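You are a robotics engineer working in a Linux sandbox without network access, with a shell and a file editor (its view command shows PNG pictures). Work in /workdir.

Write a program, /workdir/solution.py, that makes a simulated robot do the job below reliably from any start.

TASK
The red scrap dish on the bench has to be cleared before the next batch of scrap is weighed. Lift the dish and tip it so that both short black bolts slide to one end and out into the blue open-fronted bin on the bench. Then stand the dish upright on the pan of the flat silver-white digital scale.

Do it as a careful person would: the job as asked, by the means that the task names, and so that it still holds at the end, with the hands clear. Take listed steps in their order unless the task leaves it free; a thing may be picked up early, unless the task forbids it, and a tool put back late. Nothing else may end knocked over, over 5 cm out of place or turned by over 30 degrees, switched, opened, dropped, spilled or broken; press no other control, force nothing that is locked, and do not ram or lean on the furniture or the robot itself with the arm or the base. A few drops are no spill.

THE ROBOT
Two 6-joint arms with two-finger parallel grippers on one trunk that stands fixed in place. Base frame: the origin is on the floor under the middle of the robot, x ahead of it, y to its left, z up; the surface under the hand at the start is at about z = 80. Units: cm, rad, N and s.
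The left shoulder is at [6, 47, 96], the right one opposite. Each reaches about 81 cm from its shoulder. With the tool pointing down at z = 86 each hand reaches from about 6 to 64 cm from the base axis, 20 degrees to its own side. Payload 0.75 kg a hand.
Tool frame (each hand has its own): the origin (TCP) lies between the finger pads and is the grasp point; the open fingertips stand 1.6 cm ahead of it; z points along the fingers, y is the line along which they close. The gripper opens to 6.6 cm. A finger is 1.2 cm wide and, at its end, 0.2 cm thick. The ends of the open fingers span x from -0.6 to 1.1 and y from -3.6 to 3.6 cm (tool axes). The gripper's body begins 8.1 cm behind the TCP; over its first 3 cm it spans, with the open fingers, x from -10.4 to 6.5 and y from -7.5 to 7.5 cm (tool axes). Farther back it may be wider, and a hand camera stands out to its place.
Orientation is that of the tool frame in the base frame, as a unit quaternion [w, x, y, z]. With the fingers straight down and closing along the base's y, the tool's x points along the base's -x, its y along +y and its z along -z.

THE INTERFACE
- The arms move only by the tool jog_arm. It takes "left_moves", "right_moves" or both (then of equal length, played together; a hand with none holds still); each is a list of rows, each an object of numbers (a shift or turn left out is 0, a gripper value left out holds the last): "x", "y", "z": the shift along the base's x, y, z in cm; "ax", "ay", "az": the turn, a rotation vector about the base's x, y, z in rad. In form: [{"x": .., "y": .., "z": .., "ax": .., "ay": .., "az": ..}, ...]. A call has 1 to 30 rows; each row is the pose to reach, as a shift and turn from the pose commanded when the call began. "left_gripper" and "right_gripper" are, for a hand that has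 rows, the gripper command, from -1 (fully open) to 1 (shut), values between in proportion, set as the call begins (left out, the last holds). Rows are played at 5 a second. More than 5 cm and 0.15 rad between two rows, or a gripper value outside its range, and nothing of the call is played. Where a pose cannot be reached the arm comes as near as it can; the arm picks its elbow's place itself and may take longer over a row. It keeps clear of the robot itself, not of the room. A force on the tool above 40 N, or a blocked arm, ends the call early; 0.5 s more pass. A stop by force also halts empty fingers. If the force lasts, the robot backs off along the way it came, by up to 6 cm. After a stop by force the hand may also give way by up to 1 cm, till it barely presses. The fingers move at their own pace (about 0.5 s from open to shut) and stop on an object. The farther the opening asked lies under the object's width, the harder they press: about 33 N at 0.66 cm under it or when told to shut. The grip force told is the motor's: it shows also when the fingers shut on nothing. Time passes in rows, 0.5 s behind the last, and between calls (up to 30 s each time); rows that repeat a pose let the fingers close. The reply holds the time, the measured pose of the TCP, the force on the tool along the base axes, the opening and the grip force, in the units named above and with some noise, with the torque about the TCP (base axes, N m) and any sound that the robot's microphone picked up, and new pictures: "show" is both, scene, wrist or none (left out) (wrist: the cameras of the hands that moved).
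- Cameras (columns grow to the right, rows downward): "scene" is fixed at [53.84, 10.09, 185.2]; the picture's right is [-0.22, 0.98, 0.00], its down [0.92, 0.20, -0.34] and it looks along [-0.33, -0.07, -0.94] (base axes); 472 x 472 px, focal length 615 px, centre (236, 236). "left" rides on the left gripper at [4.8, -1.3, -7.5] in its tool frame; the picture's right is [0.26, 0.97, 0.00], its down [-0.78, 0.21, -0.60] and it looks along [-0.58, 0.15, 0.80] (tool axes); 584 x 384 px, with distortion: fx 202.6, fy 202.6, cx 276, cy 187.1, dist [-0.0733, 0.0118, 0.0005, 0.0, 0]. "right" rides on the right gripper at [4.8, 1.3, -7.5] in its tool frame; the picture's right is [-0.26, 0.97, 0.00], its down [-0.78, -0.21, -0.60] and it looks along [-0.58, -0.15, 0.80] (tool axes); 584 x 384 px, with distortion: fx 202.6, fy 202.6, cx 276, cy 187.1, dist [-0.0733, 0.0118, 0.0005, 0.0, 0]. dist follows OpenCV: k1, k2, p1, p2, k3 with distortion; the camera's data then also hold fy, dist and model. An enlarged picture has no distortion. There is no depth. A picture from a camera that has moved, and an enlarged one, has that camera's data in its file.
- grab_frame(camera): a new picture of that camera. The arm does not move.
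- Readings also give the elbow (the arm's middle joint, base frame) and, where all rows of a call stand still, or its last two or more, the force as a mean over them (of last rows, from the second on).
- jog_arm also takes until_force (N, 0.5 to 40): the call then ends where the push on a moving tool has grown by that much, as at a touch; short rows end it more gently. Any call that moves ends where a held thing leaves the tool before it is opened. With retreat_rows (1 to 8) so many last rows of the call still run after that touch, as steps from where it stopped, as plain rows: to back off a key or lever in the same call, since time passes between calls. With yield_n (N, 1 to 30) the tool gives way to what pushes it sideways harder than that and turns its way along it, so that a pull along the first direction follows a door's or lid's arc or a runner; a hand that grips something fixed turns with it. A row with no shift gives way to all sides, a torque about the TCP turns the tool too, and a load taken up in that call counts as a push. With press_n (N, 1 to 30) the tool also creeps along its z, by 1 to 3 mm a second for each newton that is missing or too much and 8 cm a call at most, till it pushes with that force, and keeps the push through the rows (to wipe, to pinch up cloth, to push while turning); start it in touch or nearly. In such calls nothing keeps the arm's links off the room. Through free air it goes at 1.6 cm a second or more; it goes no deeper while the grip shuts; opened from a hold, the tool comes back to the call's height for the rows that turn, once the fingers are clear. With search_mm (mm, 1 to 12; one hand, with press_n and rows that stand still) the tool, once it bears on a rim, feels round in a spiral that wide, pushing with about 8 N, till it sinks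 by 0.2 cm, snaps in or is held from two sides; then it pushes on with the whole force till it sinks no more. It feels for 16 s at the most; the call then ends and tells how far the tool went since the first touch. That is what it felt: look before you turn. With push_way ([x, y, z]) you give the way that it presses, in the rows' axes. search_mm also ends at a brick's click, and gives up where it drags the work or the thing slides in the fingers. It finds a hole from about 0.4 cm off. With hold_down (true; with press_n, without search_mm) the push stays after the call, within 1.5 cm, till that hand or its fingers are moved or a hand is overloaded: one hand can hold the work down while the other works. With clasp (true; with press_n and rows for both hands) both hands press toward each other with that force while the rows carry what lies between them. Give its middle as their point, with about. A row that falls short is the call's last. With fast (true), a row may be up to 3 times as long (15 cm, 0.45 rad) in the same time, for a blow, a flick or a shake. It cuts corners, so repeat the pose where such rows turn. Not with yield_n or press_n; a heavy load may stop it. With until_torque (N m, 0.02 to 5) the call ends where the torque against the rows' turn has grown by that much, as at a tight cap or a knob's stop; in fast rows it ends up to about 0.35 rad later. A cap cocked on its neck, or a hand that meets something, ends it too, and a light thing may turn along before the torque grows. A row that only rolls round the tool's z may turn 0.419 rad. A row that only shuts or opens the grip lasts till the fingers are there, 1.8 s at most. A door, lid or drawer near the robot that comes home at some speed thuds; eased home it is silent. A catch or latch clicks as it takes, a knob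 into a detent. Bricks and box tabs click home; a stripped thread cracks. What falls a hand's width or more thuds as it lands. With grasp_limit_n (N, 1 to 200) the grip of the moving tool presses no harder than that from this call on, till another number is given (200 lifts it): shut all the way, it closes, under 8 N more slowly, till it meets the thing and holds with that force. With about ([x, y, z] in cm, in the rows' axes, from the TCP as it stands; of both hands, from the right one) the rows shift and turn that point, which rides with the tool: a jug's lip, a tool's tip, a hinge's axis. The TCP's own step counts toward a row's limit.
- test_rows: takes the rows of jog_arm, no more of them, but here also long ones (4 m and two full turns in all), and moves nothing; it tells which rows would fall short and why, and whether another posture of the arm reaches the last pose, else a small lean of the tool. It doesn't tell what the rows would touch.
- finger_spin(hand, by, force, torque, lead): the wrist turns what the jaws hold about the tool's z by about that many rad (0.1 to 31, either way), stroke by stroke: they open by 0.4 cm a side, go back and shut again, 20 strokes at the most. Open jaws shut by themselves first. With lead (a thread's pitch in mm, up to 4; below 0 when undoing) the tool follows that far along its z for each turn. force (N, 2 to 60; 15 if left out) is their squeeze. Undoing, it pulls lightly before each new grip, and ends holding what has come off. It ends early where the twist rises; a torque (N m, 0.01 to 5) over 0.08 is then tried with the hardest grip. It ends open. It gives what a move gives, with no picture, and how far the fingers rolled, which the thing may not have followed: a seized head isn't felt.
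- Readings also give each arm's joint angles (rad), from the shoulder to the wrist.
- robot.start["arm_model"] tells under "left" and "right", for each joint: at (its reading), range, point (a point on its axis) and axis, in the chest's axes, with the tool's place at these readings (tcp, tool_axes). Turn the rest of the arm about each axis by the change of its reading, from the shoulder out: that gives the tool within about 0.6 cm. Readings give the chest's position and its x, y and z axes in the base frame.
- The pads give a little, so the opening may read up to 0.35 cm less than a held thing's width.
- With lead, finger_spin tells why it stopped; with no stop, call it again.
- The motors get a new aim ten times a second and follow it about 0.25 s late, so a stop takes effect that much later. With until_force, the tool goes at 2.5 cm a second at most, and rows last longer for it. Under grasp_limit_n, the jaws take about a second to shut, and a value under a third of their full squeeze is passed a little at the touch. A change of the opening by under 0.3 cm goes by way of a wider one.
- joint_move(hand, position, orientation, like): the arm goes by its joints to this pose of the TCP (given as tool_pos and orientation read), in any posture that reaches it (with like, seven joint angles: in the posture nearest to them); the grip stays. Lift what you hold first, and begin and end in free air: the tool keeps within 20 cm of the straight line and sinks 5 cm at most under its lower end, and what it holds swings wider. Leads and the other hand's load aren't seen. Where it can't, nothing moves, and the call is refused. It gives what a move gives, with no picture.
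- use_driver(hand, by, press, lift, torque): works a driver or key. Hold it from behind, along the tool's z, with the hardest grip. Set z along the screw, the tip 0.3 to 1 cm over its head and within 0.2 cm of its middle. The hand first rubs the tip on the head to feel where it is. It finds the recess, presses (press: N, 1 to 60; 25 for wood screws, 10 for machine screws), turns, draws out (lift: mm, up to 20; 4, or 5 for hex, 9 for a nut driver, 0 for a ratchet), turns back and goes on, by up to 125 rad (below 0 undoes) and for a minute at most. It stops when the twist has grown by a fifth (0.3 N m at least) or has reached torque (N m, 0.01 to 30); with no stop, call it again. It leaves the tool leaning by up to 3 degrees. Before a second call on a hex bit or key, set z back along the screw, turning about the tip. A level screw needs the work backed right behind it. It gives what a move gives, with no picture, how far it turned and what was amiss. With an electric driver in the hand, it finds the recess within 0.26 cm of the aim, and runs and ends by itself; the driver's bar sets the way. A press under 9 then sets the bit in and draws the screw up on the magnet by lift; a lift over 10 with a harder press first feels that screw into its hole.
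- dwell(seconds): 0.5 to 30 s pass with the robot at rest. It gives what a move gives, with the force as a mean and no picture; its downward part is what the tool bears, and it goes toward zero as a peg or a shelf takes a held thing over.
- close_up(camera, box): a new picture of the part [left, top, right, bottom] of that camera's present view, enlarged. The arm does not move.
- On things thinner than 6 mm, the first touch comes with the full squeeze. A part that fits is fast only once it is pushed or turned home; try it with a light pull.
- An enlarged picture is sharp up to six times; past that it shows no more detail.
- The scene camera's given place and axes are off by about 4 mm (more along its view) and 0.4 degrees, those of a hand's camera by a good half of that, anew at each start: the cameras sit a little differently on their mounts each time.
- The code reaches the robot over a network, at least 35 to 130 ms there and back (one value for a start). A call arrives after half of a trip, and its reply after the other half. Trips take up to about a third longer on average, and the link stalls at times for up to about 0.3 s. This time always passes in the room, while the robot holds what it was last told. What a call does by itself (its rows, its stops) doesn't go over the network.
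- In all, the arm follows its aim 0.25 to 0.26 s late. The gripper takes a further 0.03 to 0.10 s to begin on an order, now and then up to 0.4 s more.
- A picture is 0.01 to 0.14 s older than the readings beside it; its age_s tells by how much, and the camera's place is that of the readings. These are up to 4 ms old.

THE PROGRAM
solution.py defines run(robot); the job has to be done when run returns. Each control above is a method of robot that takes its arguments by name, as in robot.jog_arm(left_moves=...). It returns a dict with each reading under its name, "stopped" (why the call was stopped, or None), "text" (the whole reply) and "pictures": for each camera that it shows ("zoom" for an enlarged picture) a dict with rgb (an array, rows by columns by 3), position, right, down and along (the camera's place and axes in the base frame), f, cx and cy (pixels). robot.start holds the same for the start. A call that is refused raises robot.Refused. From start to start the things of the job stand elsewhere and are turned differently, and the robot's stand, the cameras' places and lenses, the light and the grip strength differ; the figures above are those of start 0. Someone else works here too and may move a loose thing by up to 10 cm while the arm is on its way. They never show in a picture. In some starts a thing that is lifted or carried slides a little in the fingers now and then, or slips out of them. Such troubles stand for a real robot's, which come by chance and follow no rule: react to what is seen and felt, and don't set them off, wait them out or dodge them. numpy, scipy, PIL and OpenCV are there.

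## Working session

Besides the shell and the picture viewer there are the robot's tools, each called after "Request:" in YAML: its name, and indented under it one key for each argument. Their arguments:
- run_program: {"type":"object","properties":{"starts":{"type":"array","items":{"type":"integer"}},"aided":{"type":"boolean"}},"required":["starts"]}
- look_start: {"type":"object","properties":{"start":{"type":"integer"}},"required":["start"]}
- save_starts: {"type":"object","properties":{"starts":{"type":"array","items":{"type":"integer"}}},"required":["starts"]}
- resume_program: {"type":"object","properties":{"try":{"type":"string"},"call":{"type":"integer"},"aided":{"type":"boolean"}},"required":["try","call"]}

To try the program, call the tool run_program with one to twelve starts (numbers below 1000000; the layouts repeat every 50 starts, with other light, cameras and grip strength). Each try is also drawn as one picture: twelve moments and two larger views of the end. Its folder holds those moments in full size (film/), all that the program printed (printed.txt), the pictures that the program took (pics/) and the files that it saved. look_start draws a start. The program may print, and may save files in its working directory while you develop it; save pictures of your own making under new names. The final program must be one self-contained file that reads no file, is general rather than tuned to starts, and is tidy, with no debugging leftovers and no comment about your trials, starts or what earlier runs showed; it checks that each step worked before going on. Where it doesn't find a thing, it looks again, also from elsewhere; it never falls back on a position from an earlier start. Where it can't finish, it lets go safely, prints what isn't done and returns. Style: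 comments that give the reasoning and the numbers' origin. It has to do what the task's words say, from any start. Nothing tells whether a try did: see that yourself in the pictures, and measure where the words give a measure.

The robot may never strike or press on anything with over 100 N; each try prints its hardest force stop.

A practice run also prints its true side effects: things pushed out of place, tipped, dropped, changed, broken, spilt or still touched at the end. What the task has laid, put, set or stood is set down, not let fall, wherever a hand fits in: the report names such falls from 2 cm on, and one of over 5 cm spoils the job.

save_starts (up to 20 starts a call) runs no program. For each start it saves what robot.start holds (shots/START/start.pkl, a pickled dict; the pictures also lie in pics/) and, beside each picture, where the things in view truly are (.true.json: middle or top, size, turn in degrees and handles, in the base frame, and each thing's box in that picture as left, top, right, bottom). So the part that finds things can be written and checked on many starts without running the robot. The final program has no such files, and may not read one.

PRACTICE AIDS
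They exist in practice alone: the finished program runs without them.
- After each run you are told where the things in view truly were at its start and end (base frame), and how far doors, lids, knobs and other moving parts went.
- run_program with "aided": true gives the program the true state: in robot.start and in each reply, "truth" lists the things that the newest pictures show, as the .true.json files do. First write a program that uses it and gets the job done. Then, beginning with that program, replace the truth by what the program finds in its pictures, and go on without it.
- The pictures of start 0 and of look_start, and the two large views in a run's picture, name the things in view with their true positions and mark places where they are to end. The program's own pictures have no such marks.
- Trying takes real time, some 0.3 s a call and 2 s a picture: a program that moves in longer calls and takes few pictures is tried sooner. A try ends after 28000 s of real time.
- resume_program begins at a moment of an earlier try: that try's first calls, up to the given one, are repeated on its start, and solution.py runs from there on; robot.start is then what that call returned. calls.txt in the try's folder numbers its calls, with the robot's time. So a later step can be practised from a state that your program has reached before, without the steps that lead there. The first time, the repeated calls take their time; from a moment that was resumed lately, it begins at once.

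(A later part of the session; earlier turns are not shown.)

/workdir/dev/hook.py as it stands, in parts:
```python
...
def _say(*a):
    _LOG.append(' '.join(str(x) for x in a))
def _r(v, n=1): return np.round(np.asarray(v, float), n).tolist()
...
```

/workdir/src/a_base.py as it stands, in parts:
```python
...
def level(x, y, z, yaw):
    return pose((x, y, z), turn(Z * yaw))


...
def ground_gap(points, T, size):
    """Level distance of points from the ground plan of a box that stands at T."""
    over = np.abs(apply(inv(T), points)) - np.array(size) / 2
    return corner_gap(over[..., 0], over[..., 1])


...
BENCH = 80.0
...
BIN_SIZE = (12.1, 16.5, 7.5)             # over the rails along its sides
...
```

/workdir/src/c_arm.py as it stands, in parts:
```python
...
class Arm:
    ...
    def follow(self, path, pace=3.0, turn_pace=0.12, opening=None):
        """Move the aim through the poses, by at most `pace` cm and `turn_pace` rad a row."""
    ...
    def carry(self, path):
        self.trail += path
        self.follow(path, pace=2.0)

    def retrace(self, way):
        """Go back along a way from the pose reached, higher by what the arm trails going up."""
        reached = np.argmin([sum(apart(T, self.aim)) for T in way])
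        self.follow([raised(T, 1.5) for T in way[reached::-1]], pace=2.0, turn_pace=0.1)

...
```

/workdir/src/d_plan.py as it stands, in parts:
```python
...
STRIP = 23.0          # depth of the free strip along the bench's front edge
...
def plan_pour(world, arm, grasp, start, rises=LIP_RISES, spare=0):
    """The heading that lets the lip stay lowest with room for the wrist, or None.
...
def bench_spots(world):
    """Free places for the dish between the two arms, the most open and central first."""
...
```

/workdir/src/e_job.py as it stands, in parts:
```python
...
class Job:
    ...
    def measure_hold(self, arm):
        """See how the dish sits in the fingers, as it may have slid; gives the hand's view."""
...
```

```bash
cd /workdir; cat src/e_job.py
```

```text
# ---------------------------------------------------------------- the job

GOOD_FIT = 0.6       # share of an outline that must fit; the right thing gives 0.75 to 1
GOOD_SCALE = 0.7
FIRM_HOLD = 0.9      # the fingertips' least depth below the rim; a fresh pinch has 1.8 cm
FETCHES = 5          # tries at picking spilled bolts up
ROUNDS = 15          # the plain case takes three


def has_moved(T, before):
    """More than the fits differ from picture to picture, with part of the thing covered."""
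    distance, angle = apart(T, before)
    return distance > 1.5 or angle > 10 * DEG


def levelled(T, z=BENCH):
    return level(*T[:2, 3], z, yaw_of(T))


class Job:
    def __init__(self, robot):
        self.robot = robot
        self.arms = [Arm(robot, side) for side in ("left", "right")]
        self.world = World()
        self.bolts = []    # places of the bolts that lie in the dish
        self.binned = 0    # how many bolts have been seen in the bin
        self.shifts = 0    # how often the dish has been moved to get a better hold
        self.tips = 0      # how often the dish has been tipped all the way
        self.fetches = 0   # how often a hand has gone for a spilled bolt
        self.weighed = False
        self.first_scene = None

    # ---- looking

    def scene(self):
        picture = self.robot.grab_frame(camera="scene")["pictures"]["scene"]
        view = View("scene", picture, [part for arm in self.arms for part in arm.parts()])
        self.first_scene = self.first_scene or view
        return view

    def hand_view(self, arm):
        picture = self.robot.grab_frame(camera=arm.side)["pictures"][arm.side]
        return HandView(arm.side, picture, arm.parts()[:4])

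    def close_up(self, view, T, radius):
        point = T[:3, 3]
        reach = min(radius * view.K[0, 0] / view.distance(point), view.size.min() / 2 - 1)
        middle = np.clip(view.pixels(point), reach, view.size - 1 - reach)
        reply = self.robot.close_up(camera=view.camera,
                                    box=[int(v) for v in np.r_[middle - reach, middle + reach]])
        return type(view)(view.camera, reply["pictures"]["zoom"], view.robot_parts)

    def nearest_arms(self, place):
        return sorted(self.arms, key=lambda arm: norm(arm.shoulder[:2] - place[:2]))

    def views(self, places):
        """The scene camera's view and then, as long as more are wanted, the hands' views down
        on these places."""
        yield self.scene()
        for place in places:
            self.clear_hands()
            arm = self.nearest_arms(place)[0]
            arm.follow(free_path(self.world, arm, arm.aim, lookout(self.world, arm, place)),
                       opening=FULL_OPENING)
            yield self.hand_view(arm)

    def find_scale(self, view):
        finder = ScaleFinder(view)
        T, score = (None, 0.0) if self.world.scale is None else finder.refine(self.world.scale)
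        if score < GOOD_SCALE:
            T, score = finder.search()
        return T if score >= GOOD_SCALE else None

    def survey(self):
        """Find the dish with the bolts in it, the bin and the scale."""
        world, dish, bin_pose, scale = self.world, None, None, None
        for view in self.views([(34, y) for y in (5, 25, -5, -25)]):
            if dish is None:
                T, share = find_standing(view, RED_DISH)
                if share >= GOOD_FIT:
                    dish, dish_view = T, view
                    self.bolts = bolts_in_dish(self.close_up(view, T, 9), T)
            if bin_pose is None:
                T, share = find_standing(view, BLUE_BIN)
                if share >= GOOD_FIT:
                    world.bin = bin_pose = levelled(T)
            if scale is None:
                scale = self.find_scale(view.past(dish))
            missing = [name for name, T in (("dish", dish), ("bin", bin_pose), ("scale", scale))
                       if T is None]
            if not missing:
                break
        else:
            raise Setback(f"the {' and the '.join(missing)} could not be found")
        world.scale, world.dish = scale, levelled(dish)
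        if world.back == np.inf:
            world.back = apply(scale, ring(8.5, 11, SCALE_CORNER, 0))[:, 0].max()
        if ground_gap(dish[:3, 3], scale, SCALE_SIZE) < 0:
            top = raised(dish, SCALE_SIZE[2])
            world.dish = levelled(track(dish_view, RED_DISH, top, dish_view.standing)[0],
                                  BENCH + SCALE_SIZE[2])
        # Within 2.5 cm of the pan's middle, all of the dish is on the pan however it is turned.
        self.weighed = norm(apply(inv(scale), world.dish[:3, 3]) - PAN) < 2.5
        self.clear_hands()

    def count_binned(self):
        """The bin's near wall may hide a bolt from the scene camera; then a hand looks in."""
        places = []    # in the bin's frame
        for view in self.views([self.world.bin[:3, 3]]):
            T, share = track(view, BLUE_BIN, self.world.bin, view.standing)
            if share >= GOOD_FIT:
                found = bolts_in_bin(self.close_up(view, T, 12), T)
                seen = [apply(inv(T), place) for place in found]
                places = seen + [old for old in places if all(norm(old - new) > 3 for new in seen)]
            if len(places) >= BOLTS:
                break
        self.binned = len(places)
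        self.clear_hands()

    def dish_from_hand(self, arm, guess):
        """The dish as the hand's camera sees it. The error of the hand's read pose is in this
        result too, so the two cancel when the hand is sent by it."""
        dish, share = track(self.hand_view(arm), RED_DISH, guess, HAND_EYE)
        if share < GOOD_FIT:
            raise Setback("the dish is not where it was")
        return dish

    def measure_hold(self, arm):
        """See how the dish sits in the fingers, as it may have slid; gives the hand's view."""
        view = self.hand_view(arm)
        for swivel in (0, 0.5, -0.5, 1.0, -1.0) if arm.holding else ():
            guess = arm.tool @ pose(0, turn(Y * swivel)) @ inv(arm.grasp)
            dish, share = track(view, RED_DISH, guess, PINCHED)
            if share >= GOOD_FIT:
                arm.grasp = inv(dish) @ arm.tool
                return view
        raise Setback("the dish is not in the fingers")

    def true_offset(self, view, arm, point, otherwise=np.zeros(3)):
        """How far a point of the held dish truly lies from its reading, unless the arm hides it.

        The bin and the scale were found by the scene camera too, so its own error cancels.
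        """
        seen, share = track(self.close_up(view, arm.dish, 11), RED_DISH, arm.dish, IN_AIR)
        offset = apply(seen, point) - apply(arm.dish, point)
        return offset if share >= GOOD_FIT and norm(offset) < 4 else otherwise

    def bin_moved(self, view):
        """The arm may cover all of the bin, so only blue in a new place tells of a move."""
        T, share = track(view, BLUE_BIN, self.world.bin, view.standing)
        if share < GOOD_FIT:
            T, share = find_standing(view, BLUE_BIN)
        moved = share >= GOOD_FIT and has_moved(T, self.world.bin)
        if moved:
            self.world.bin = levelled(T)
        return moved

    def scale_moved(self, view):
        T = self.find_scale(view)
        moved = T is not None and has_moved(T, self.world.scale)
        if moved:
            self.world.scale = T
        return moved

    def note_strays(self, view):
        """Bolts that lie on the bench or on the scale; one that is now covered is kept in mind."""
        world = self.world
        seen = bolts_on_bench(view, np.r_[world.dish[:2, 3], BENCH + BOLT_RADIUS], self.first_scene)
        seen = [bolt + Z * SCALE_SIZE[2] * (ground_gap(bolt, world.scale, SCALE_SIZE) < 0)
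                for bolt in seen if bolt[0] > world.back - STRIP]
        world.strays = (*seen, *(old for old in world.strays
                                 if not view.clear(view.pixels([old]))[0]))

    def steady_scene(self, dish):
        """A scene view if it shows the bin and the scale where they were, else None."""
        view = self.scene()
        moved = [self.bin_moved(view.past(dish)), self.scale_moved(view.past(dish))]
        self.note_strays(view.past(dish))
        return None if any(moved) else view

    # ---- handling the dish

    def take(self, arm, grasp):
        """Go down over the wall by the hand's camera, pinch it and lift the dish."""
        world, dish = self.world, self.world.dish
        stage = raised(dish @ grasp, STAGE)
        arm.follow(free_path(world, arm, arm.aim, stage), opening=WALL_OPENING)
        for attempt in range(7):
            dish = self.dish_from_hand(arm, dish)
            if apart(dish, world.dish)[0] > 3.5:
                raise Setback("the dish has been moved")
            hover = dish @ raised(grasp, HOVER)
            off = apply(inv(dish), arm.tool[:3, 3]) - apply(inv(dish), hover[:3, 3])
            # Friction may keep the last millimetres from coming, so the demand eases a little.
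            if (norm(off[:2]) < 0.32 + 0.03 * attempt and off[2] < 0.6
                    and apart(arm.tool, hover)[1] < 3 * DEG):
                break
            # The first step stops 1.5 cm short, since going up again would turn the friction.
            arm.nudge(raised(hover, 1.5) if attempt == 0 else hover, pace=1.5)
        else:
            raise Setback("the hand could not be lined up with the dish")
        if not self.steady_scene(dish):
            raise Setback("the bin or the scale has been moved")
        seat = raised(arm.tool, -HOVER - off[2])
        for _ in range(3):
            if arm.tool[2, 3] - seat[2, 3] > 0.2:
                arm.nudge(seat, pace=0.7)
        seen = inv(self.dish_from_hand(arm, dish)) @ arm.tool
        if abs(seen[1, 3] - grasp[1, 3]) > 0.9 or apart(seen, grasp)[0] > 1.5:
            raise Setback("the fingers are not astride the wall")
        arm.grip(0)
        if not arm.holding:
            raise Setback("the fingers missed the wall")
        arm.grasp, arm.trail = grasp, [raised(arm.aim, CARRY_MARGIN + 0.6)]
        arm.follow(arm.trail, pace=1.0)
        self.measure_hold(arm)

    def lower(self, arm):
        """Go down until something bears the dish; then let go."""
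        arm.touch_down(arm.grasp[2, 3])
        if arm.dish[2, 3] > BENCH + 5:    # between the heights of the pan and of the bin's rim
            raise Setback("the dish has met something on its way down")
        arm.grip(WALL_OPENING)
        arm.grasp = None

    def stand(self, arm, spots, suits=None):
        """Stand the held dish on the first of the places in `spots(world)` that will do."""
        world = self.world
        self.steady_scene(arm.dish)    # once the dish hangs over its place, it hides that place
        for _ in range(3):
            plan = plan_set_down(world, arm, arm.grasp, arm.dish, spots(world), suits)
            if plan is None:
                raise Setback("no place for the dish is within reach")
            hover = raised(plan[0], CARRY_MARGIN)
            arm.carry(plan[1])
            self.measure_hold(arm)
            view = self.steady_scene(arm.dish)
            if view:
                # One move puts it over the spot and levels it, should it have slid on the way.
                hover[:2, 3] -= self.true_offset(view, arm, Z * 1.5)[:2]
                hover[2, 3] = max(arm.dish[2, 3], hover[2, 3] - 1)
                arm.nudge(hover @ eased(arm.grasp), pace=1.0)
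                if self.steady_scene(arm.dish):
                    self.lower(arm)
                    return
        raise Setback("the things round the place for the dish keep being moved")

    def put_away(self, arm):
        """Stand the held dish on the bench; if no plan is found, where it was taken from."""
        # After a setback the dish may bear on something, and things may stand elsewhere.
        with suppress(Setback):
            arm.follow([raised(arm.aim, 3)], pace=1.0)
            self.measure_hold(arm)
        self.steady_scene(arm.dish)
        if plan_set_down(self.world, arm, arm.grasp, arm.dish, bench_spots(self.world)):
            self.stand(arm, bench_spots)
        else:
            self.put_back(arm)

    def put_back(self, arm):
        arm.retrace(arm.trail)
        self.lower(arm)

    def tip(self, arm, dishes):
        """Tip the dish through these poses and back. Before each stage the aim is set right;
        a moved bin or a slide that spoils the plan ends the tipping early."""
        way, offset, lip = [arm.aim], np.zeros(3), lip_of(arm.grasp)
        # Each tipping that has left a bolt behind adds 10 degrees to the next.
        stages = sorted({0, SAFE_TIP, ON_END, FULL_TIP, FULL_TIP + min(10 * self.tips, EXTRA_TIP)})
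        try:
            for begin, end in zip(stages, stages[1:]):
                if begin <= SAFE_TIP:    # beyond it the dish is too dark for the hand's camera
                    self.measure_hold(arm)
                    if DISH_SIZE[2] - apply(arm.grasp, Z * FINGERTIP)[2] < FIRM_HOLD:
                        raise Setback("the dish has slid too far to be tipped")
                view = self.scene()
                path = [T @ arm.grasp for T in dishes[begin // TIP_STEP:end // TIP_STEP + 1]]
                if (self.bin_moved(view.past(arm.dish)) or arm.leeway(path) < 0.02
                        or self.world.hand_gap(path) < MARGIN - 0.3):
                    return
                offset = self.true_offset(view, arm, lip, offset)
                if begin == 0:
                    way += path
                    arm.follow(path, pace=2.0, turn_pace=0.08)
                else:
                    miss = apply(arm.dish, lip) + offset - apply(arm.aim @ inv(arm.grasp), lip)
                    way += [pose(-miss * (1, 1, 0)) @ T for T in path]
                    # Slowly, so that the bolts drop from the lip and are not flung.
                    arm.follow(way[-len(path):], pace=1.0, turn_pace=0.04)
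            self.robot.dwell(seconds=1.0)
        finally:
            self.tips += tilt_of(arm.dish) > (ON_END + FULL_TIP) / 2 * DEG
            arm.retrace(way)

    def clear_hands(self):
        """Stand down what a hand still holds, and bring both hands to rest."""
        for arm in self.arms:
            if arm.grasp is not None and arm.holding:
                self.put_away(arm)
            self.withdraw(arm)

    def withdraw(self, arm):
        arm.grasp = None
        if apart(arm.aim, arm.rest)[0] > 1:
            if arm.opening < WALL_OPENING - 0.3:
                arm.grip(WALL_OPENING)
            if arm.tool[2, 3] < BENCH + STAGE + 2:
                arm.follow([raised(arm.aim, STAGE)], pace=1.5)
            arm.follow(free_path(self.world, arm, arm.aim, arm.rest))

    # ---- the steps

    def choose(self, grasp_for, goal, dish, holds=can_hold):
        """An arm that can take the dish from this pose to the goal, with its pinch; or None."""
        bolts = apply(dish @ inv(self.world.dish), np.reshape(self.bolts, (-1, 3)))
        for arm in self.nearest_arms(goal[:3, 3]):
            grasp = grasp_for(self.world, arm, dish, bolts, holds)
            if grasp is not None:
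                return arm, grasp
        return None

    def suiting(self, grasp_for, goal):
        """A test of whether a dish stood at some spot could be taken on to the goal."""
        known = {}

        def suits(spot):
            key = spot.tobytes()
            if key not in known:
                known[key] = self.choose(grasp_for, goal, spot, can_surely_hold) is not None
            return known[key]

        return suits

    def shift(self, grasp_for, goal):
        """Move the dish to a place that suits the next step; gives False if there is none."""
        world, suits = self.world, self.suiting(grasp_for, goal)
        for arm in self.nearest_arms(world.dish[:3, 3]):
            for _, grasp in grasps(world, arm, world.dish, self.bolts)[:2]:
                if plan_set_down(world, arm, grasp, world.dish, bench_spots(world), suits):
                    self.take(arm, grasp)
                    self.shifts += 1
                    self.stand(arm, bench_spots, suits)
                    return True
        return False

    def take_for(self, grasp_for, goal):
        """Take the dish for a step and give the arm; or give None if it had to be moved first."""
        choice = self.choose(grasp_for, goal, self.world.dish)
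        if choice:
            self.take(*choice)
            return choice[0]
        if not self.shift(grasp_for, goal):
            raise Setback("neither arm can go on with the dish from where it stands")
        return None

    def empty_dish(self):
        world = self.world
        fair = self.choose(grasp_for_fair_pouring, world.bin, world.dish)
        if not fair and self.shifts < 2 and self.shift(grasp_for_low_pouring, world.bin):
            return
        arm = self.take_for(grasp_for_fair_pouring if fair else grasp_for_pouring, world.bin)
        if arm is None:
            return
        for _ in range(3):
            self.bin_moved(self.scene().past(arm.dish))
            plan = plan_pour(world, arm, arm.grasp, arm.dish)
            if plan is None:
                raise Setback("the bin cannot be reached with this hold")
            arm.carry(plan.way_there)
            self.tip(arm, plan.tipping)
            if not bolts_in_dish(self.measure_hold(arm), arm.dish) and self.tips:
                self.bolts = []
                self.stand(arm, bench_spots, self.suiting(grasp_for_weighing, world.scale))
                return
        raise Setback("the bolts have not come out")

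    def pick_bolt(self, arm, pick):
        """Go down over a spilled bolt by the hand's camera and grip it."""
        arm.follow(free_path(self.world, arm, arm.aim, raised(pick, STAGE)), opening=BOLT_OPENING)
        for height in (HOVER + 1.5, HOVER):
            place = apply(pick, Z * BOLT_SEAT)
            seen = [bolt for bolt in bolts_on_bench(self.hand_view(arm), place)
                    if norm(bolt - place) < 3]
            if not seen:
                raise Setback("the spilled bolt is not where it was")
            pick = pose(min(seen, key=lambda bolt: norm(bolt - place)) - place) @ pick
            arm.nudge(raised(pick, height), pace=1.5)
        arm.touch_down(FINGERTIP)
        arm.grip(0)
        if arm.opening < 0.4:    # its shank is 0.8 cm thick
            raise Setback("the fingers missed the spilled bolt")

    def lay_bolt(self, arm, lay):
        """Lay the held bolt into the dish; if that has gone, on the bench where it stood."""
        world = self.world
        arm.follow([raised(arm.aim, STAGE)], pace=1.5)
        arm.follow(free_path(world, arm, arm.aim, raised(lay, STAGE)))
        with suppress(Setback):
            dish = self.dish_from_hand(arm, world.dish)
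            arm.nudge(raised(pose(dish[:3, 3] - world.dish[:3, 3]) @ lay, HOVER + 1), pace=1.5)
        arm.touch_down(FINGERTIP)
        arm.grip(arm.opening + 1)

    def fetch_stray(self):
        """Bring a spilled bolt back into the dish; gives False if none is within reach."""
        world = self.world
        self.steady_scene(world.dish)
        for bolt in world.strays:
            # Not beside the tare button, which the open fingers could press.
            if norm(bolt - apply(world.scale, BUTTON)) > 5:
                for arm in self.nearest_arms(bolt):
                    plan = plan_fetch(world, arm, bolt)
                    if plan:
                        self.fetches += 1
                        self.pick_bolt(arm, plan[0])
                        self.lay_bolt(arm, plan[1])
                        self.tips = 0
                        return True
        return False

    def weigh_dish(self):
        arm = self.take_for(grasp_for_weighing, self.world.scale)
        if arm is not None:
            self.stand(arm, lambda world: pan_spots(world, arm, arm.grasp, arm.dish))

    def round(self):
        """Look, and do the next thing that is undone; gives True if nothing more can be done."""
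        self.clear_hands()
        self.survey()
        if not self.bolts and self.binned < BOLTS:
            self.count_binned()
        missing = len(self.bolts) + self.binned < BOLTS
        # Two bolts side by side may pass for one, so the dish is tipped before any is sought.
        if missing and (self.fetches or not self.bolts) and self.fetches < FETCHES:
            if self.fetch_stray():
                return False
        # A bolt that shows in no place may lie hidden behind the dish's wall.
        if self.bolts or (self.binned < BOLTS and self.tips < 2):
            self.empty_dish()
        elif not self.weighed:
            self.weigh_dish()
        else:
            return True
        return False

    def give_up(self):
        """Stand the dish down in the best way that works, and withdraw the hands."""
        for arm in self.arms:
            for let_go in (self.put_away, self.put_back, self.lower):
                if arm.grasp is not None and arm.holding:
                    with suppress(Setback, self.robot.Refused):
                        let_go(arm)
            with suppress(Setback, self.robot.Refused):
                self.withdraw(arm)

    def undone(self):
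        faults = []
        if self.binned < BOLTS:
            faults.append(f"only {self.binned} of the {BOLTS} bolts were seen in the bin")
        if not self.weighed:
            faults.append("the dish does not stand on the scale")
        return faults


def run(robot):
    job = Job(robot)
    for _ in range(ROUNDS):
        try:
            if job.round():
                break
        except (Setback, robot.Refused) as setback:
            print(f"Setback: {setback}.")
    else:
        job.give_up()
    if job.undone():
        print(f"Not done: {'; '.join(job.undone())}.")
    else:
        print("Done: both bolts are in the bin and the dish stands on the scale.")
```

```bash
cd /workdir; cat dev/hook.py; cat build.sh; cat dev/lg.sh; for r in 047_start34 047_start84 047_start103; do echo == $r; cat runs/$r/printed.txt; grep -c . runs/$r/log.txt; grep -n -i -E "stray|pick|lay|fetch" runs/$r/log.txt | head; done
```

```text
# ======== dev hook
import time as _time, pickle as _pickle
_run = run
_LOG = []
def _say(*a):
    _LOG.append(' '.join(str(x) for x in a))
def _r(v, n=1): return np.round(np.asarray(v, float), n).tolist()
class _Spy:
    def __init__(self, robot):
        self._robot = robot; self.start = robot.start; self.Refused = robot.Refused; self.n = 0; self.last = {}; self.note(robot.start)
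    def note(self, r):
        for t in r.get('truth', []) or []:
            if t['name'] in ('scrap dish', 'reject bin', 'digital scale'):
                self.last[t['name']] = t
        self.bolts = [t for t in r.get('truth', []) or [] if t['name'] == 'short reject bolt'] or getattr(self, 'bolts', [])
    def __getattr__(self, name):
        f = getattr(self._robot, name)
        def call(**k):
            r = f(**k); self.n += 1; self.note(r)
            if name == 'jog_arm':
                s = 'left' if 'left_moves' in k else 'right'
                _say('   ', self.n, s[0], len(k[s + '_moves']), 't', r.get('clock'), r[s + '_tool_pos'], 'F', r[s + '_contact_force'], 'q', _r(np.array(r[s + '_joint angles'])[4:], 2), 'w', r[s + '_gripper_width'], r[s + '_gripper_force'], r['stopped'] or '', [l for l in r['text'].split('\n') if 'heard' in l] or '')
            elif name in ('grab_frame', 'close_up'):
                _say('   ', self.n, name, k.get('camera'), self.state())
            return r
        return call
    def state(self):
        return ' '.join(f"{n.split()[1]}{_r(t['centre'])}y{t['yaw']:.0f}t{t['tilt']:.0f}" for n, t in self.last.items()) + ' b' + str([_r(b['centre']) for b in self.bolts])
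def _wrap(owner, name, show):
    f = owner[name] if isinstance(owner, dict) else getattr(owner, name)
    def g(*a, **k):
        t0 = _time.process_time()
        if show is None: _say('>', name, *[x.side for x in a if isinstance(x, Arm)])
        r = f(*a, **k)
        if show: _say('  =', name, show(r, a), '%.1fs' % (_time.process_time() - t0))
        return r
    if isinstance(owner, dict): owner[name] = g
    else: setattr(owner, name, g)
def _P(T): return None if T is None else f"{_r(T[:3, 3])}y{np.degrees(yaw_of(T)):.0f}t{np.degrees(tilt_of(T)):.0f}"
def _G(G): return None if G is None else f"{_r(G[:3, 3])} lean {np.degrees(np.arctan2(G[0, 2], -G[2, 2])):.0f} roll {np.degrees(np.arcsin(G[1, 2])):.0f} twist {np.degrees(np.arcsin(G[1, 0])):.0f}"
for _n in ('round', 'take', 'tip', 'lower', 'stand', 'count_binned', 'put_back', 'give_up', 'pick_bolt', 'lay_bolt', 'fetch_stray'):
    if hasattr(Job, _n): _wrap(Job, _n, None)
_wrap(globals(), 'track', lambda r, a: f"{('dish', 0, 'bin')[a[1].channel]} {_P(r[0])} {r[1]:.2f}")
_wrap(globals(), 'find_standing', lambda r, a: f"{('dish', 0, 'bin')[a[1].channel]} {_P(r[0])} {r[1]:.2f}")
_wrap(globals(), 'bolts_in_dish', lambda r, a: _r(r))
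_wrap(globals(), 'bolts_in_bin', lambda r, a: _r(r))
_wrap(Job, 'take', lambda r, a: _G(a[2]))
_wrap(ScaleFinder, 'search', lambda r, a: f"{_P(r[0])} {r[1]:.2f}")
_wrap(Job, 'note_strays', lambda r, a: _r(a[0].world.strays))
_wrap(globals(), 'plan_fetch', lambda r, a: r and (_r(r[0][:3, 3]), _r(r[0][:3, 2], 2), _r(r[1][:3, 3])))
_wrap(globals(), 'bolts_on_bench', lambda r, a: _r(r) if len(a) == 2 else '')
_wrap(Job, 'scale_moved', lambda r, a: r)
_wrap(Job, 'bin_moved', lambda r, a: r)
_wrap(Job, 'true_offset', lambda r, a: f"{_r(r)} seen in bin {_r(apply(inv(a[0].world.bin), apply(a[2].dish, a[3]) + r))}")
_wrap(Job, 'find_scale', lambda r, a: _P(r))
_wrap(Job, 'measure_hold', lambda r, a: _G(a[1].grasp))
_OFF = []
_to = Job.true_offset
def _to2(self, view, arm, point, *a):
    cu = self.robot._robot.close_up; got = []
    real = self.close_up
    def spy(*x):
        v = real(*x); got.append(v); return v
    self.close_up = spy
    try: r = _to(self, view, arm, point, *a)
    finally: del self.close_up
    v = got[0]
    _OFF.append(dict(rgb=v.rgb.astype(np.float16), T=v.T, K=v.K, parts=v.robot_parts, dish=arm.dish, point=point, bin=self.world.bin, scale=self.world.scale, truth=dict(self.robot.last)))
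    return r
Job.true_offset = _to2
_Si = Setback.__init__
def _init(self, *a): _say('!!!', *a); _Si(self, *a)
Setback.__init__ = _init
_JOGS = []
_jog = Arm.jog
def _jog2(self, poses, *a, **k):
    q = lambda: np.delete(self.reading[self.side + '_joint angles'], 2)
    q0, aim0 = q(), self.aim
    _jog(self, poses, *a, **k)
    if self.grasp is not None and tilt_of(self.dish) > 1.0 and 'truth' in self.robot.start:
        self.robot.note(self.robot._robot.grab_frame(camera='scene')); L = self.robot.last
        if 'reject bin' in L:
            B = level(*L['reject bin']['centre'][:2], 80, L['reject bin']['yaw'] * DEG); e = np.sign(self.grasp[0, 0])
            lip = np.array(L['scrap dish']['centre']) + self.dish[:3, :3] @ (5 * e, 0, 1.5)
            w = apply(inv(B), lip); rd = apply(inv(B), apply(self.dish, (5 * e, 0, 3))); am = apply(inv(B), apply(self.aim @ inv(self.grasp), (5 * e, 0, 3)))
            _say('LIP tilt', round(np.degrees(tilt_of(self.dish))), L['scrap dish']['tilt'], 'true', _r(w), 'read', _r(rd), 'aim', _r(am), 'axis', _r(B[:3, :3].T @ self.dish[:3, 1], 2), 'bolts', [_r(apply(inv(B), b['centre'])) for b in self.robot.bolts])
    _JOGS.append(dict(side=self.side, q0=q0, q1=q(), cmd=self.inverse([aim0] + list(poses))[0], tool=self.tool, aim=self.aim, qt=self.inverse([self.tool])[0][0], F=self.reading[self.side + '_contact_force']))
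Arm.jog = _jog2
def run(robot):
    spy = _Spy(robot)
    try: _run(spy)
    finally:
        _say('END', spy.state())
        _pickle.dump(_OFF, open('off.pkl', 'wb'))
        _pickle.dump(_JOGS, open('jogs.pkl', 'wb'))
        open('log.txt', 'w').write('\n'.join(_LOG) + '\n')
#!/bin/bash
cd /workdir
cat src/a_base.py src/b_vision.py src/c_arm.py src/d_plan.py src/e_job.py > solution.py
[ "$1" = dev ] && cat dev/hook.py >> solution.py
python3 -c "import ast;ast.parse(open('solution.py').read())" && wc -l solution.py
#!/bin/bash
# lg.sh RUN [from] [to] : compact log
sed -n "${2:-1},${3:-999}p" /workdir/runs/$1/log.txt | sed -E 's/grab_frame //; s/close_up scene.*/zoom/; s/; the commanded pose.*//; s/ 0\.[0-9]s$//' | awk '{ if (match($0,/bin\[[^]]*\]y[-0-9]*t[0-9]* scale\[[^]]*\]y[-0-9]*t[0-9]*/)) { s=substr($0,RSTART,RLENGTH); if (s==last) $0=substr($0,1,RSTART-1) substr($0,RSTART+RLENGTH); last=s } ; if (match($0,/ b\[.*\]$/)) { s=substr($0,RSTART,RLENGTH); if (s==lb) $0=substr($0,1,RSTART-1); lb=s }; print }' | sed -E 's/, /,/g; s/^ +/ /' | cut -c1-${W:-170}
== 047_start34
Setback: the bin cannot be reached with this hold.
Setback: the bin cannot be reached with this hold.
Setback: the bin cannot be reached with this hold.
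Setback: the right arm stopped: stopped in row 11 (right hand): the held thing left the tool; the commanded pose is now the measured one.
Setback: the dish has been moved.
Done: both bolts are in the bin and the dish stands on the scale.
512
27:  = note_strays [] 0.2s
53:  = note_strays [] 0.2s
93:  = note_strays [] 0.2s
119:  = note_strays [] 0.3s
162:  = note_strays [] 0.2s
189:  = note_strays [] 0.3s
197:  = note_strays [] 0.2s
208:  = note_strays [] 0.2s
219:  = note_strays [] 0.2s
258:  = note_strays [] 0.2s
== 047_start84
Done: both bolts are in the bin and the dish stands on the scale.
221
27:  = note_strays [] 0.2s
85:  = note_strays [] 0.2s
96:  = note_strays [] 0.2s
107:  = note_strays [] 0.2s
155:  = note_strays [] 0.2s
172:  = note_strays [] 0.2s
183:  = note_strays [] 0.2s
194:  = note_strays [] 0.2s
== 047_start103
Done: both bolts are in the bin and the dish stands on the scale.
252
27:  = note_strays [] 0.2s
120:  = note_strays [] 0.2s
131:  = note_strays [[33.7, 22.9, 80.9]] 0.2s
142:  = note_strays [[33.7, 22.9, 80.9]] 0.2s
188:  = note_strays [[33.8, 22.9, 80.9]] 0.2s
206:  = note_strays [[33.8, 22.9, 80.9]] 0.2s
217:  = note_strays [[33.8, 22.9, 80.9]] 0.2s
228:  = note_strays [[33.7, 22.9, 80.9]] 0.2s
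```

```bash
cd /workdir; W=200 dev/lg.sh 047_start103 100 145; tail -1 runs/047_start103/log.txt; ls runs/047_start103 runs/047_start103/pics | head -100
```

```text
 41 scene dish[36.7,17.7,93.2]y33t88 bin[38.8,20.0,83.7]y61t0 scale[36.0,-22.0,80.9]y-90t0 b[[39.7,17.1,90.6],[38.3,17.3,89.8]]
 = track bin [38.6,19.9,80.0]y62t0 1.00
 = bin_moved False
 42 zoom
 = track dish [36.3,16.0,94.2]y-174t90 1.00
 = true_offset [-0.8,-0.5,-0.4] seen in bin [-1.7,1.1,9.3]
 43 l 17 t 65.5 [41.77,22.93,95.36] F [-8.8,-0.4,6.4] q [1.72,1.74,-2.62] w 0.17 30.6  
LIP tilt 125 123 true [-1.8,1.7,8.3] read [-0.3,1.0,9.5] aim [-0.2,0.4,9.1] axis [0.47,-0.88,-0.01] bolts [[0.2,6.1,1.2],[-1.3,-2.8,1.4]]
 45 l 24 t 72.5 [40.98,13.23,95.19] F [-19.6,22.6,-6.3] q [-0.2,1.92,-0.77] w 0.17 29.8  
 46 left dish[37.4,14.9,94.8]y87t3 bin[38.7,19.9,83.7]y61t0 scale[36.0,-22.0,80.9]y-90t0 b[[33.5,23.0,81.2],[40.5,17.4,81.4]]
 = track dish [37.1,14.9,93.3]y-90t2 0.98
 = measure_hold [1.7,3.9,2.0] lean -22 roll -3 twist 1
 = bolts_in_dish []
> stand left
 47 scene dish[37.4,14.9,94.8]y87t3 
 = track bin [38.5,19.9,80.0]y62t0 1.00
 = bin_moved False
 = find_scale [35.7,-22.3,80.0]y-89t0
 = scale_moved False
 = bolts_on_bench 
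 = note_strays []
 48 l 30 t 80.7 [28.83,2.02,86.38] F [2.5,-3.9,6.0] q [0.2,0.67,2.49] w 0.17 30.1  
 49 left dish[32.4,-0.7,85.5]y-94t9 
 = track dish [32.8,0.5,83.8]y91t6 1.00
 = measure_hold [1.8,3.8,2.6] lean -26 roll -1 twist 0
 50 scene dish[32.4,-0.7,85.5]y-94t9 
 = track bin [38.5,19.8,80.0]y62t0 1.00
 = bin_moved False
 = find_scale [35.7,-22.3,80.0]y-89t0
 = scale_moved False
 = bolts_on_bench 
 = note_strays [[33.7,22.9,80.9]]
 51 zoom
 = track dish [32.4,-0.4,85.5]y86t8 1.00
 = true_offset [-0.5,-0.9,1.7] seen in bin [-21.0,-4.2,7.0]
 52 l 1 t 82.4 [29.08,2.77,85.3] F [5.2,-9.9,0.4] q [0.4,0.61,2.26] w 0.17 30.0  
 53 scene dish[32.4,0.0,84.2]y-96t4 
 = track bin [38.5,19.8,80.0]y62t0 1.00
 = bin_moved False
 = find_scale [35.7,-22.3,80.0]y-90t0
 = scale_moved False
 = bolts_on_bench 
 = note_strays [[33.7,22.9,80.9]]
> lower left
 54 l 1 t 83.8 [29.09,2.69,85.24] F [4.1,-8.0,1.0] q [0.42,0.6,2.25] w 0.17 30.1  
 55 l 1 t 84.5 [29.19,2.59,85.26] F [2.9,-4.9,4.5] q [0.42,0.59,2.25] w 0.17 29.8  
END dish[37.7, -21.8, 83.3]y-90t0 bin[38.7, 19.9, 83.7]y61t0 scale[36.0, -22.0, 80.9]y-90t0 b[[33.5, 23.0, 81.2], [40.5, 17.4, 81.4]]
runs/047_start103:
calls.txt
film
film.png
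jogs.pkl
log.txt
off.pkl
pics
printed.txt
solution.py

runs/047_start103/pics:
000_left.json
000_left.png
000_right.json
000_right.png
000_scene.json
000_scene.png
004_scene.json
004_scene.png
005_zoom.json
005_zoom.png
008_left.json
008_left.png
010_left.json
010_left.png
012_left.json
012_left.png
013_scene.json
013_scene.png
015_left.json
015_left.png
019_left.json
019_left.png
020_scene.json
020_scene.png
024_left.json
024_left.png
025_scene.json
025_scene.png
026_zoom.json
026_zoom.png
028_scene.json
028_scene.png
029_left.json
029_left.png
030_scene.json
030_scene.png
031_zoom.json
031_zoom.png
033_scene.json
033_scene.png
034_scene.json
034_scene.png
036_left.json
036_left.png
037_scene.json
037_scene.png
039_left.json
039_left.png
040_scene.json
040_scene.png
041_zoom.json
041_zoom.png
043_scene.json
043_scene.png
044_left.json
044_left.png
045_scene.json
045_scene.png
046_zoom.json
046_zoom.png
048_scene.json
048_scene.png
049_scene.json
049_scene.png
050_zoom.json
050_zoom.png
052_scene.json
052_scene.png
056_left.json
056_left.png
057_scene.json
057_scene.png
060_left.json
060_left.png
061_scene.json
061_scene.png
062_zoom.json
062_zoom.png
064_scene.json
064_scene.png
083_scene.json
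083_scene.png
084_zoom.json
084_zoom.png
085_scene.json
085_scene.png
086_zoom.json
086_zoom.png
```

```bash
cd /workdir; python3 - <<'E'
from PIL import Image
a=Image.open('runs/047_start103/pics/048_scene.png').convert('RGB')
a=a.resize((944,944),Image.LANCZOS); a.save('dev/m.png')
E
```

```text
(no output)
```

View /workdir/dev/m.png

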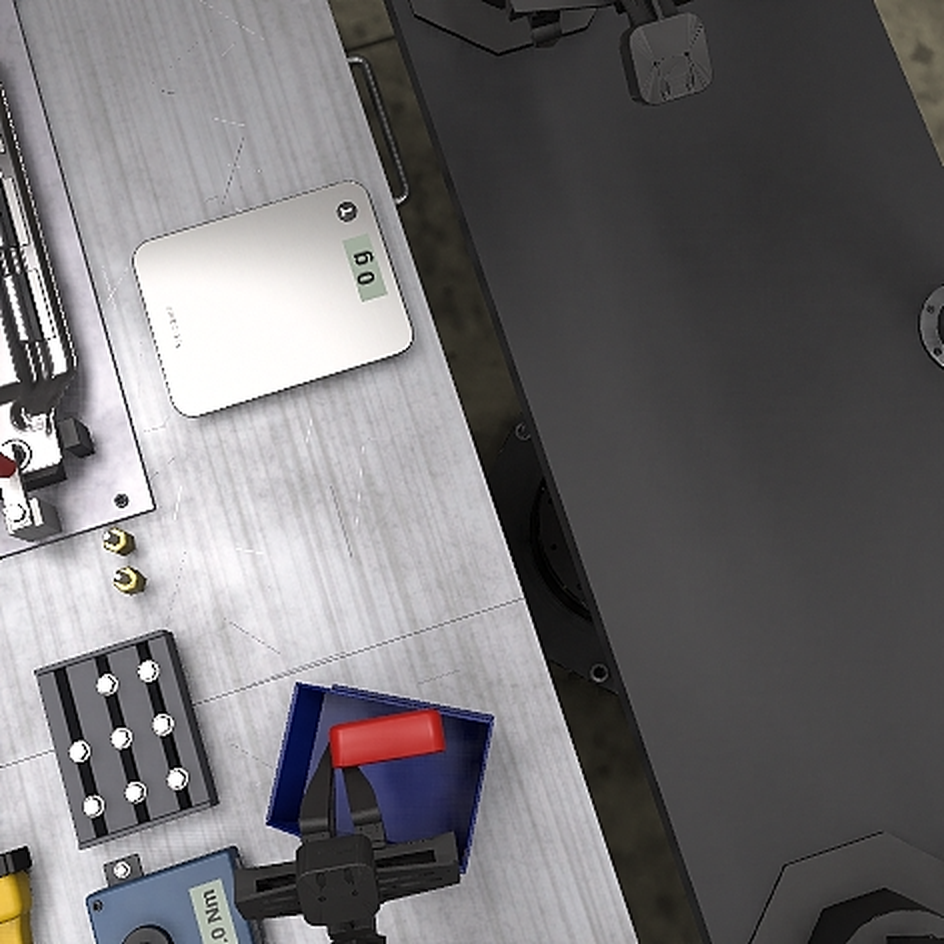

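```bash
cd /workdir; python3 - <<'E'
from PIL import Image
a=Image.open('runs/047_start103/pics/064_scene.png').convert('RGB').crop((80,300,300,472))
a=a.resize((880,688),Image.LANCZOS); a.save('dev/m.png')
E
```

```text
(no output)
```

View /workdir/dev/m.png

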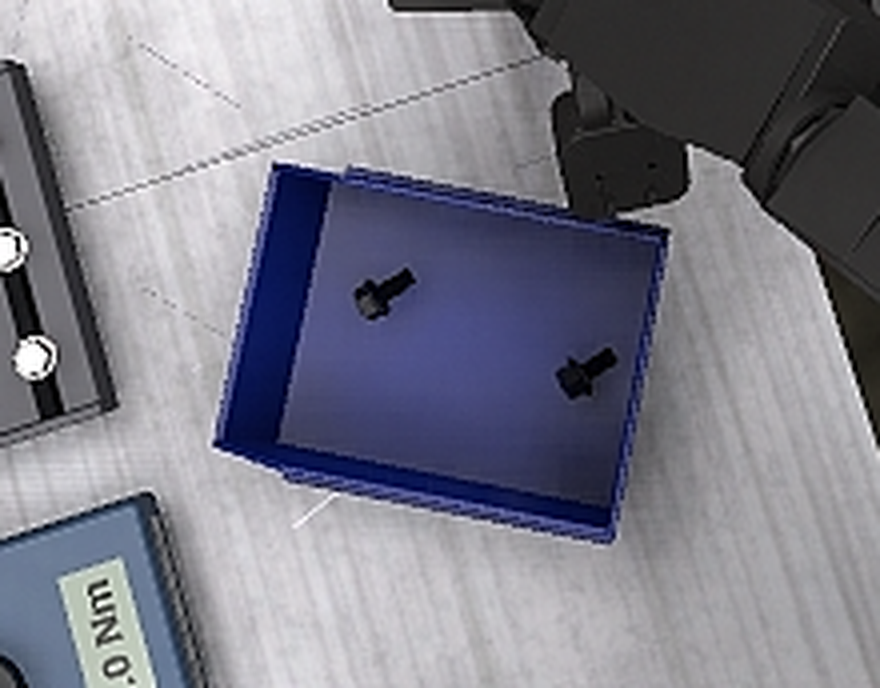

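```bash
cd /workdir; python3 - <<'E'
import re
p='src/e_job.py'; s=open(p).read()
old="""                for bolt in seen if bolt[0] > world.back - STRIP]"""
new="""                for bolt in seen
                if bolt[0] > world.back - STRIP and ground_gap(bolt, world.bin, BIN_SIZE) > 0]"""
assert old in s
s=s.replace(old,new); open(p,'w').write(s)
E
cat > dev/spill.py <<'E'


# ======== dev: forced spill over the bench at the first pour
_tipping = tipping
_SP = {'at': None, 'done': False}
def tipping(world, grasp, heading, lip_height):
    if _SP['at'] is None:
        return _tipping(world, grasp, heading, lip_height)
    w = copy(world); w.bin = level(*_SP['at'], BENCH, 0.0)
    return _tipping(w, grasp, heading, lip_height - 3)
_take_for = Job.take_for
def _take_for2(self, grasp_for, goal):
    arm = _take_for(self, grasp_for, goal)
    if arm is not None and not _SP['done']:
        _SP['done'] = True
        w = self.world
        for spot in bench_spots(w)[::6][:12]:
            _SP['at'] = spot[:2, 3] - (0, 1.5)
            plan = plan_pour(w, arm, arm.grasp, arm.dish)
            if plan: break
        _say('SPILL at', _r(_SP['at']), bool(plan))
        _SP['at'] = None
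        if plan:
            arm.carry(plan.way_there)
            way = [arm.aim] + [T @ arm.grasp for T in plan.tipping[:26]]
            arm.follow(way[1:19], pace=2.0, turn_pace=0.08)
            arm.follow(way[19:], pace=1.0, turn_pace=0.04)
            arm.retrace(way)
            self.measure_hold(arm)
    return arm
Job.take_for = _take_for2
E
cat > build.sh <<'E'
#!/bin/bash
cd /workdir
cat src/a_base.py src/b_vision.py src/c_arm.py src/d_plan.py src/e_job.py > solution.py
[ "$1" = dev ] && cat dev/hook.py >> solution.py
[ -n "$2" ] && cat dev/$2.py >> solution.py
python3 -c "import ast;ast.parse(open('solution.py').read())" && wc -l solution.py
E
./build.sh dev spill
```

```text
1633 solution.py
```

Request:
run_program:
  starts: [0,1,2,3]
  aided: true

```text
start 0: the program ran to its end; ended at 258 s after 218 calls; force stops 0; side effects: none; picture: runs/048_start0/film.png
truly, at the start (base frame, cm): scrap dish middle [35.0, 5.0, 81.5], turned -90.0 degrees; reject bin middle [33.1, 24.4, 83.7], turned -103.0 degrees; short reject bolt middle [35.0, 6.5, 81.6], turned -90.0 degrees; short reject bolt middle [35.0, 3.5, 81.6], turned -90.0 degrees; digital scale pan top [37.8, -17.0, 81.8], turned -90.0 degrees; digital scale middle [36.0, -17.0, 80.9], turned -90.0 degrees; digital scale tare button middle [27.4, -22.5, 81.9], slid to -0.0 (shut 0.0, open 0.2); left nest clamp middle [60.5, -6.9, 88.2], turned to 0.0 degrees (shut 0.0, open 100.0); alignment pin middle [54.5, 0.0, 82.7], turned -70.0 degrees; alignment pin middle [54.5, 3.5, 82.7], turned -90.0 degrees; flange bolt middle [54.5, 16.0, 82.6], turned -67.0 degrees; flange bolt middle [54.5, 11.5, 82.6], turned -44.0 degrees; flange bolt middle [54.5, 20.5, 82.6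], turned -90.0 degrees; flange bolt middle [58.0, 16.0, 82.6], turned 2.0 degrees; flange bolt middle [58.0, 11.5, 82.6], turned 25.0 degrees; flange bolt middle [58.0, 20.5, 82.6], turned -21.0 degrees
truly, at the end (base frame, cm): scrap dish middle [37.7, -16.9, 83.3], turned -82.0 degrees; reject bin middle [33.1, 24.4, 83.7], turned -103.0 degrees; short reject bolt middle [33.5, 28.7, 81.2], turned -101.0 degrees; short reject bolt middle [45.9, 15.0, 80.7], turned 30.0 degrees; digital scale pan top [37.8, -17.1, 81.8], turned -90.0 degrees; digital scale tare button middle [27.4, -22.6, 81.9], slid to -0.0 (shut 0.0, open 0.2); digital scale middle [36.0, -17.1, 80.9], turned -90.0 degrees
truly, parts that move: digital scale tare button slides from 0 (shut) to 2 (open) mm: -0 at the start, -0 to -0 on the way, -0 at the end; left nest clamp turns from 0 (shut) to 100 (open) degrees: 0 at the start, 0 to 0 on the way, 0 at the end; right bench drawer slides from 0 (shut) to 330 (open) mm: 0 at the start, 0 to 0 on the way, 0 at the end; test bolt turns from 0 (shut) to 790 (open) degrees: 0 at the start, 0 to 0 on the way, 0 at the end
Done: both bolts are in the bin and the dish stands on the scale.

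start 1: the program ran to its end; ended at 267 s after 214 calls; force stops 0; side effects: none; picture: runs/048_start1/film.png
truly, at the start (base frame, cm): scrap dish middle [35.0, 0.0, 81.5], turned -90.0 degrees; reject bin middle [31.8, 31.8, 83.7], turned 87.0 degrees; short reject bolt middle [35.0, 1.5, 81.6], turned -90.0 degrees; short reject bolt middle [35.0, -1.5, 81.6], turned -90.0 degrees; digital scale pan top [37.8, -22.0, 81.8], turned -90.0 degrees; digital scale middle [36.0, -22.0, 80.9], turned -90.0 degrees; digital scale tare button middle [27.4, -27.5, 81.9], slid to -0.0 (shut 0.0, open 0.2); direction switch middle [61.4, 39.0, 107.5], slid to 0.0 (shut 0.0, open 1.2); flange bolt middle [54.5, 15.5, 82.6], turned -90.0 degrees; battery pack middle [62.0, 42.0, 111.9], turned -90.0 degrees; flange bolt middle [54.5, 11.0, 82.6], turned -67.0 degrees; flange bolt middle [54.5, 6.5, 82.6], turned -44.0 degrees; flange bolt middle [58.0, 15.5, 82.6], turned -21.0 degrees; alignment pin middle [54.5, -5.0, 82.7], turned -70.0 degrees; left nest clamp middle [60.5, -11.9, 88.2], turned to 0.0 degrees (shut 0.0, open 100.0); test bolt middle [60.0, 27.5, 85.6], turned to 0.0 degrees (shut 0.0, open 790.0)
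truly, at the end (base frame, cm): scrap dish middle [38.0, -22.0, 83.3], turned -89.0 degrees; reject bin middle [31.8, 31.8, 83.7], turned 87.0 degrees; short reject bolt middle [31.1, 35.9, 81.4], turned -6.0 degrees; short reject bolt middle [39.5, -0.9, 81.2], turned 113.0 degrees; digital scale pan top [37.8, -22.0, 81.8], turned -90.0 degrees; digital scale tare button middle [27.4, -27.5, 81.9], slid to -0.0 (shut 0.0, open 0.2); digital scale middle [36.0, -22.0, 80.9], turned -90.0 degrees
truly, parts that move: digital scale tare button slides from 0 (shut) to 2 (open) mm: -0 at the start, -0 to -0 on the way, -0 at the end; direction switch slides from 0 (shut) to 12 (open) mm: 0 at the start, 0 to 0 on the way, 0 at the end; left nest clamp turns from 0 (shut) to 100 (open) degrees: 0 at the start, 0 to 0 on the way, 0 at the end; test bolt turns from 0 (shut) to 790 (open) degrees: 0 at the start, 0 to 0 on the way, 0 at the end; left bench drawer slides from 0 (shut) to 330 (open) mm: 0 at the start, 0 to 0 on the way, 0 at the end; right bench drawer slides from 0 (shut) to 330 (open) mm: 0 at the start, 0 to 0 on the way, 0 at the end
Done: both bolts are in the bin and the dish stands on the scale.

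start 2: the program ran to its end; ended at 341 s after 283 calls; force stops 0; side effects: none; picture: runs/048_start2/film.png
truly, at the start (base frame, cm): scrap dish middle [40.0, 0.0, 81.5], turned -90.0 degrees; reject bin middle [37.4, 22.4, 83.7], turned 133.0 degrees; short reject bolt middle [40.0, 1.5, 81.6], turned -90.0 degrees; short reject bolt middle [40.0, -1.5, 81.6], turned -90.0 degrees; digital scale pan top [42.8, -22.0, 81.8], turned -90.0 degrees; digital scale tare button middle [32.4, -27.5, 81.9], slid to -0.0 (shut 0.0, open 0.2); digital scale middle [41.0, -22.0, 80.9], turned -90.0 degrees; flange bolt middle [59.5, 11.0, 82.6], turned -67.0 degrees; flange bolt middle [59.5, 6.5, 82.6], turned -44.0 degrees; flange bolt middle [59.5, 15.5, 82.6], turned -90.0 degrees
truly, at the end (base frame, cm): scrap dish middle [42.4, -22.1, 83.3], turned -88.0 degrees; reject bin middle [37.4, 22.4, 83.7], turned 133.0 degrees; short reject bolt middle [35.1, 20.9, 81.7], turned -31.0 degrees; short reject bolt middle [35.4, 23.6, 81.2], turned 107.0 degrees; digital scale pan top [42.8, -22.0, 81.8], turned -90.0 degrees; digital scale tare button middle [32.4, -27.5, 81.9], slid to -0.0 (shut 0.0, open 0.2); digital scale middle [41.0, -22.0, 80.9], turned -90.0 degrees
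truly, parts that move: digital scale tare button slides from 0 (shut) to 2 (open) mm: -0 at the start, -0 to -0 on the way, -0 at the end; left nest clamp turns from 0 (shut) to 100 (open) degrees: 0 at the start, 0 to 0 on the way, 0 at the end; test bolt turns from 0 (shut) to 790 (open) degrees: 0 at the start, 0 to 0 on the way, 0 at the end; scanner trigger slides from 0 (shut) to 4 (open) mm: -0 at the start, -0 to -0 on the way, -0 at the end; right bench drawer slides from 0 (shut) to 330 (open) mm: 0 at the start, 0 to 0 on the way, 0 at the end
Setback: the fingers missed the spilled bolt.
Done: both bolts are in the bin and the dish stands on the scale.

start 3: the program ran to its end; ended at 401 s after 325 calls; force stops 0; side effects: none; picture: runs/048_start3/film.png
truly, at the start (base frame, cm): scrap dish middle [35.0, 0.0, 81.5], turned -90.0 degrees; reject bin middle [38.8, 20.0, 83.7], turned 61.0 degrees; short reject bolt middle [35.0, 1.5, 81.6], turned -90.0 degrees; short reject bolt middle [35.0, -1.5, 81.6], turned -90.0 degrees; digital scale pan top [37.8, -22.0, 81.8], turned -90.0 degrees; digital scale tare button middle [27.4, -27.5, 81.9], slid to -0.0 (shut 0.0, open 0.2); digital scale middle [36.0, -22.0, 80.9], turned -90.0 degrees; flange bolt middle [54.5, 11.0, 82.6], turned -67.0 degrees; flange bolt middle [54.5, 15.5, 82.6], turned -90.0 degrees; flange bolt middle [54.5, 6.5, 82.6], turned -44.0 degrees; left nest clamp middle [60.5, -11.9, 88.2], turned to 0.0 degrees (shut 0.0, open 100.0); alignment pin middle [54.5, -5.0, 82.7], turned -70.0 degrees; alignment pin middle [54.5, -1.5, 82.7], turned -90.0 degrees; flange bolt middle [58.0, 11.0, 82.6], turned 2.0 degrees; flange bolt middle [58.0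, 15.5, 82.6], turned -21.0 degrees; flange bolt middle [58.0, 6.5, 82.6], turned 25.0 degrees
truly, at the end (base frame, cm): scrap dish middle [37.9, -21.5, 83.3], turned 0.0 degrees; reject bin middle [38.8, 20.0, 83.7], turned 61.0 degrees; short reject bolt middle [42.8, 21.7, 81.4], turned -48.0 degrees; short reject bolt middle [37.5, 18.9, 81.2], turned -79.0 degrees; digital scale pan top [37.8, -22.0, 81.8], turned -90.0 degrees; digital scale tare button middle [27.4, -27.5, 81.9], slid to -0.0 (shut 0.0, open 0.2); digital scale middle [36.0, -22.0, 80.9], turned -90.0 degrees
truly, parts that move: digital scale tare button slides from 0 (shut) to 2 (open) mm: -0 at the start, -0 to -0 on the way, -0 at the end; left nest clamp turns from 0 (shut) to 100 (open) degrees: 0 at the start, 0 to 0 on the way, 0 at the end; test bolt turns from 0 (shut) to 790 (open) degrees: 0 at the start, 0 to 0 on the way, 0 at the end; right bench drawer slides from 0 (shut) to 330 (open) mm: 0 at the start, 0 to 0 on the way, 0 at the end
Setback: the fingers missed the spilled bolt.
Done: both bolts are in the bin and the dish stands on the scale.
```

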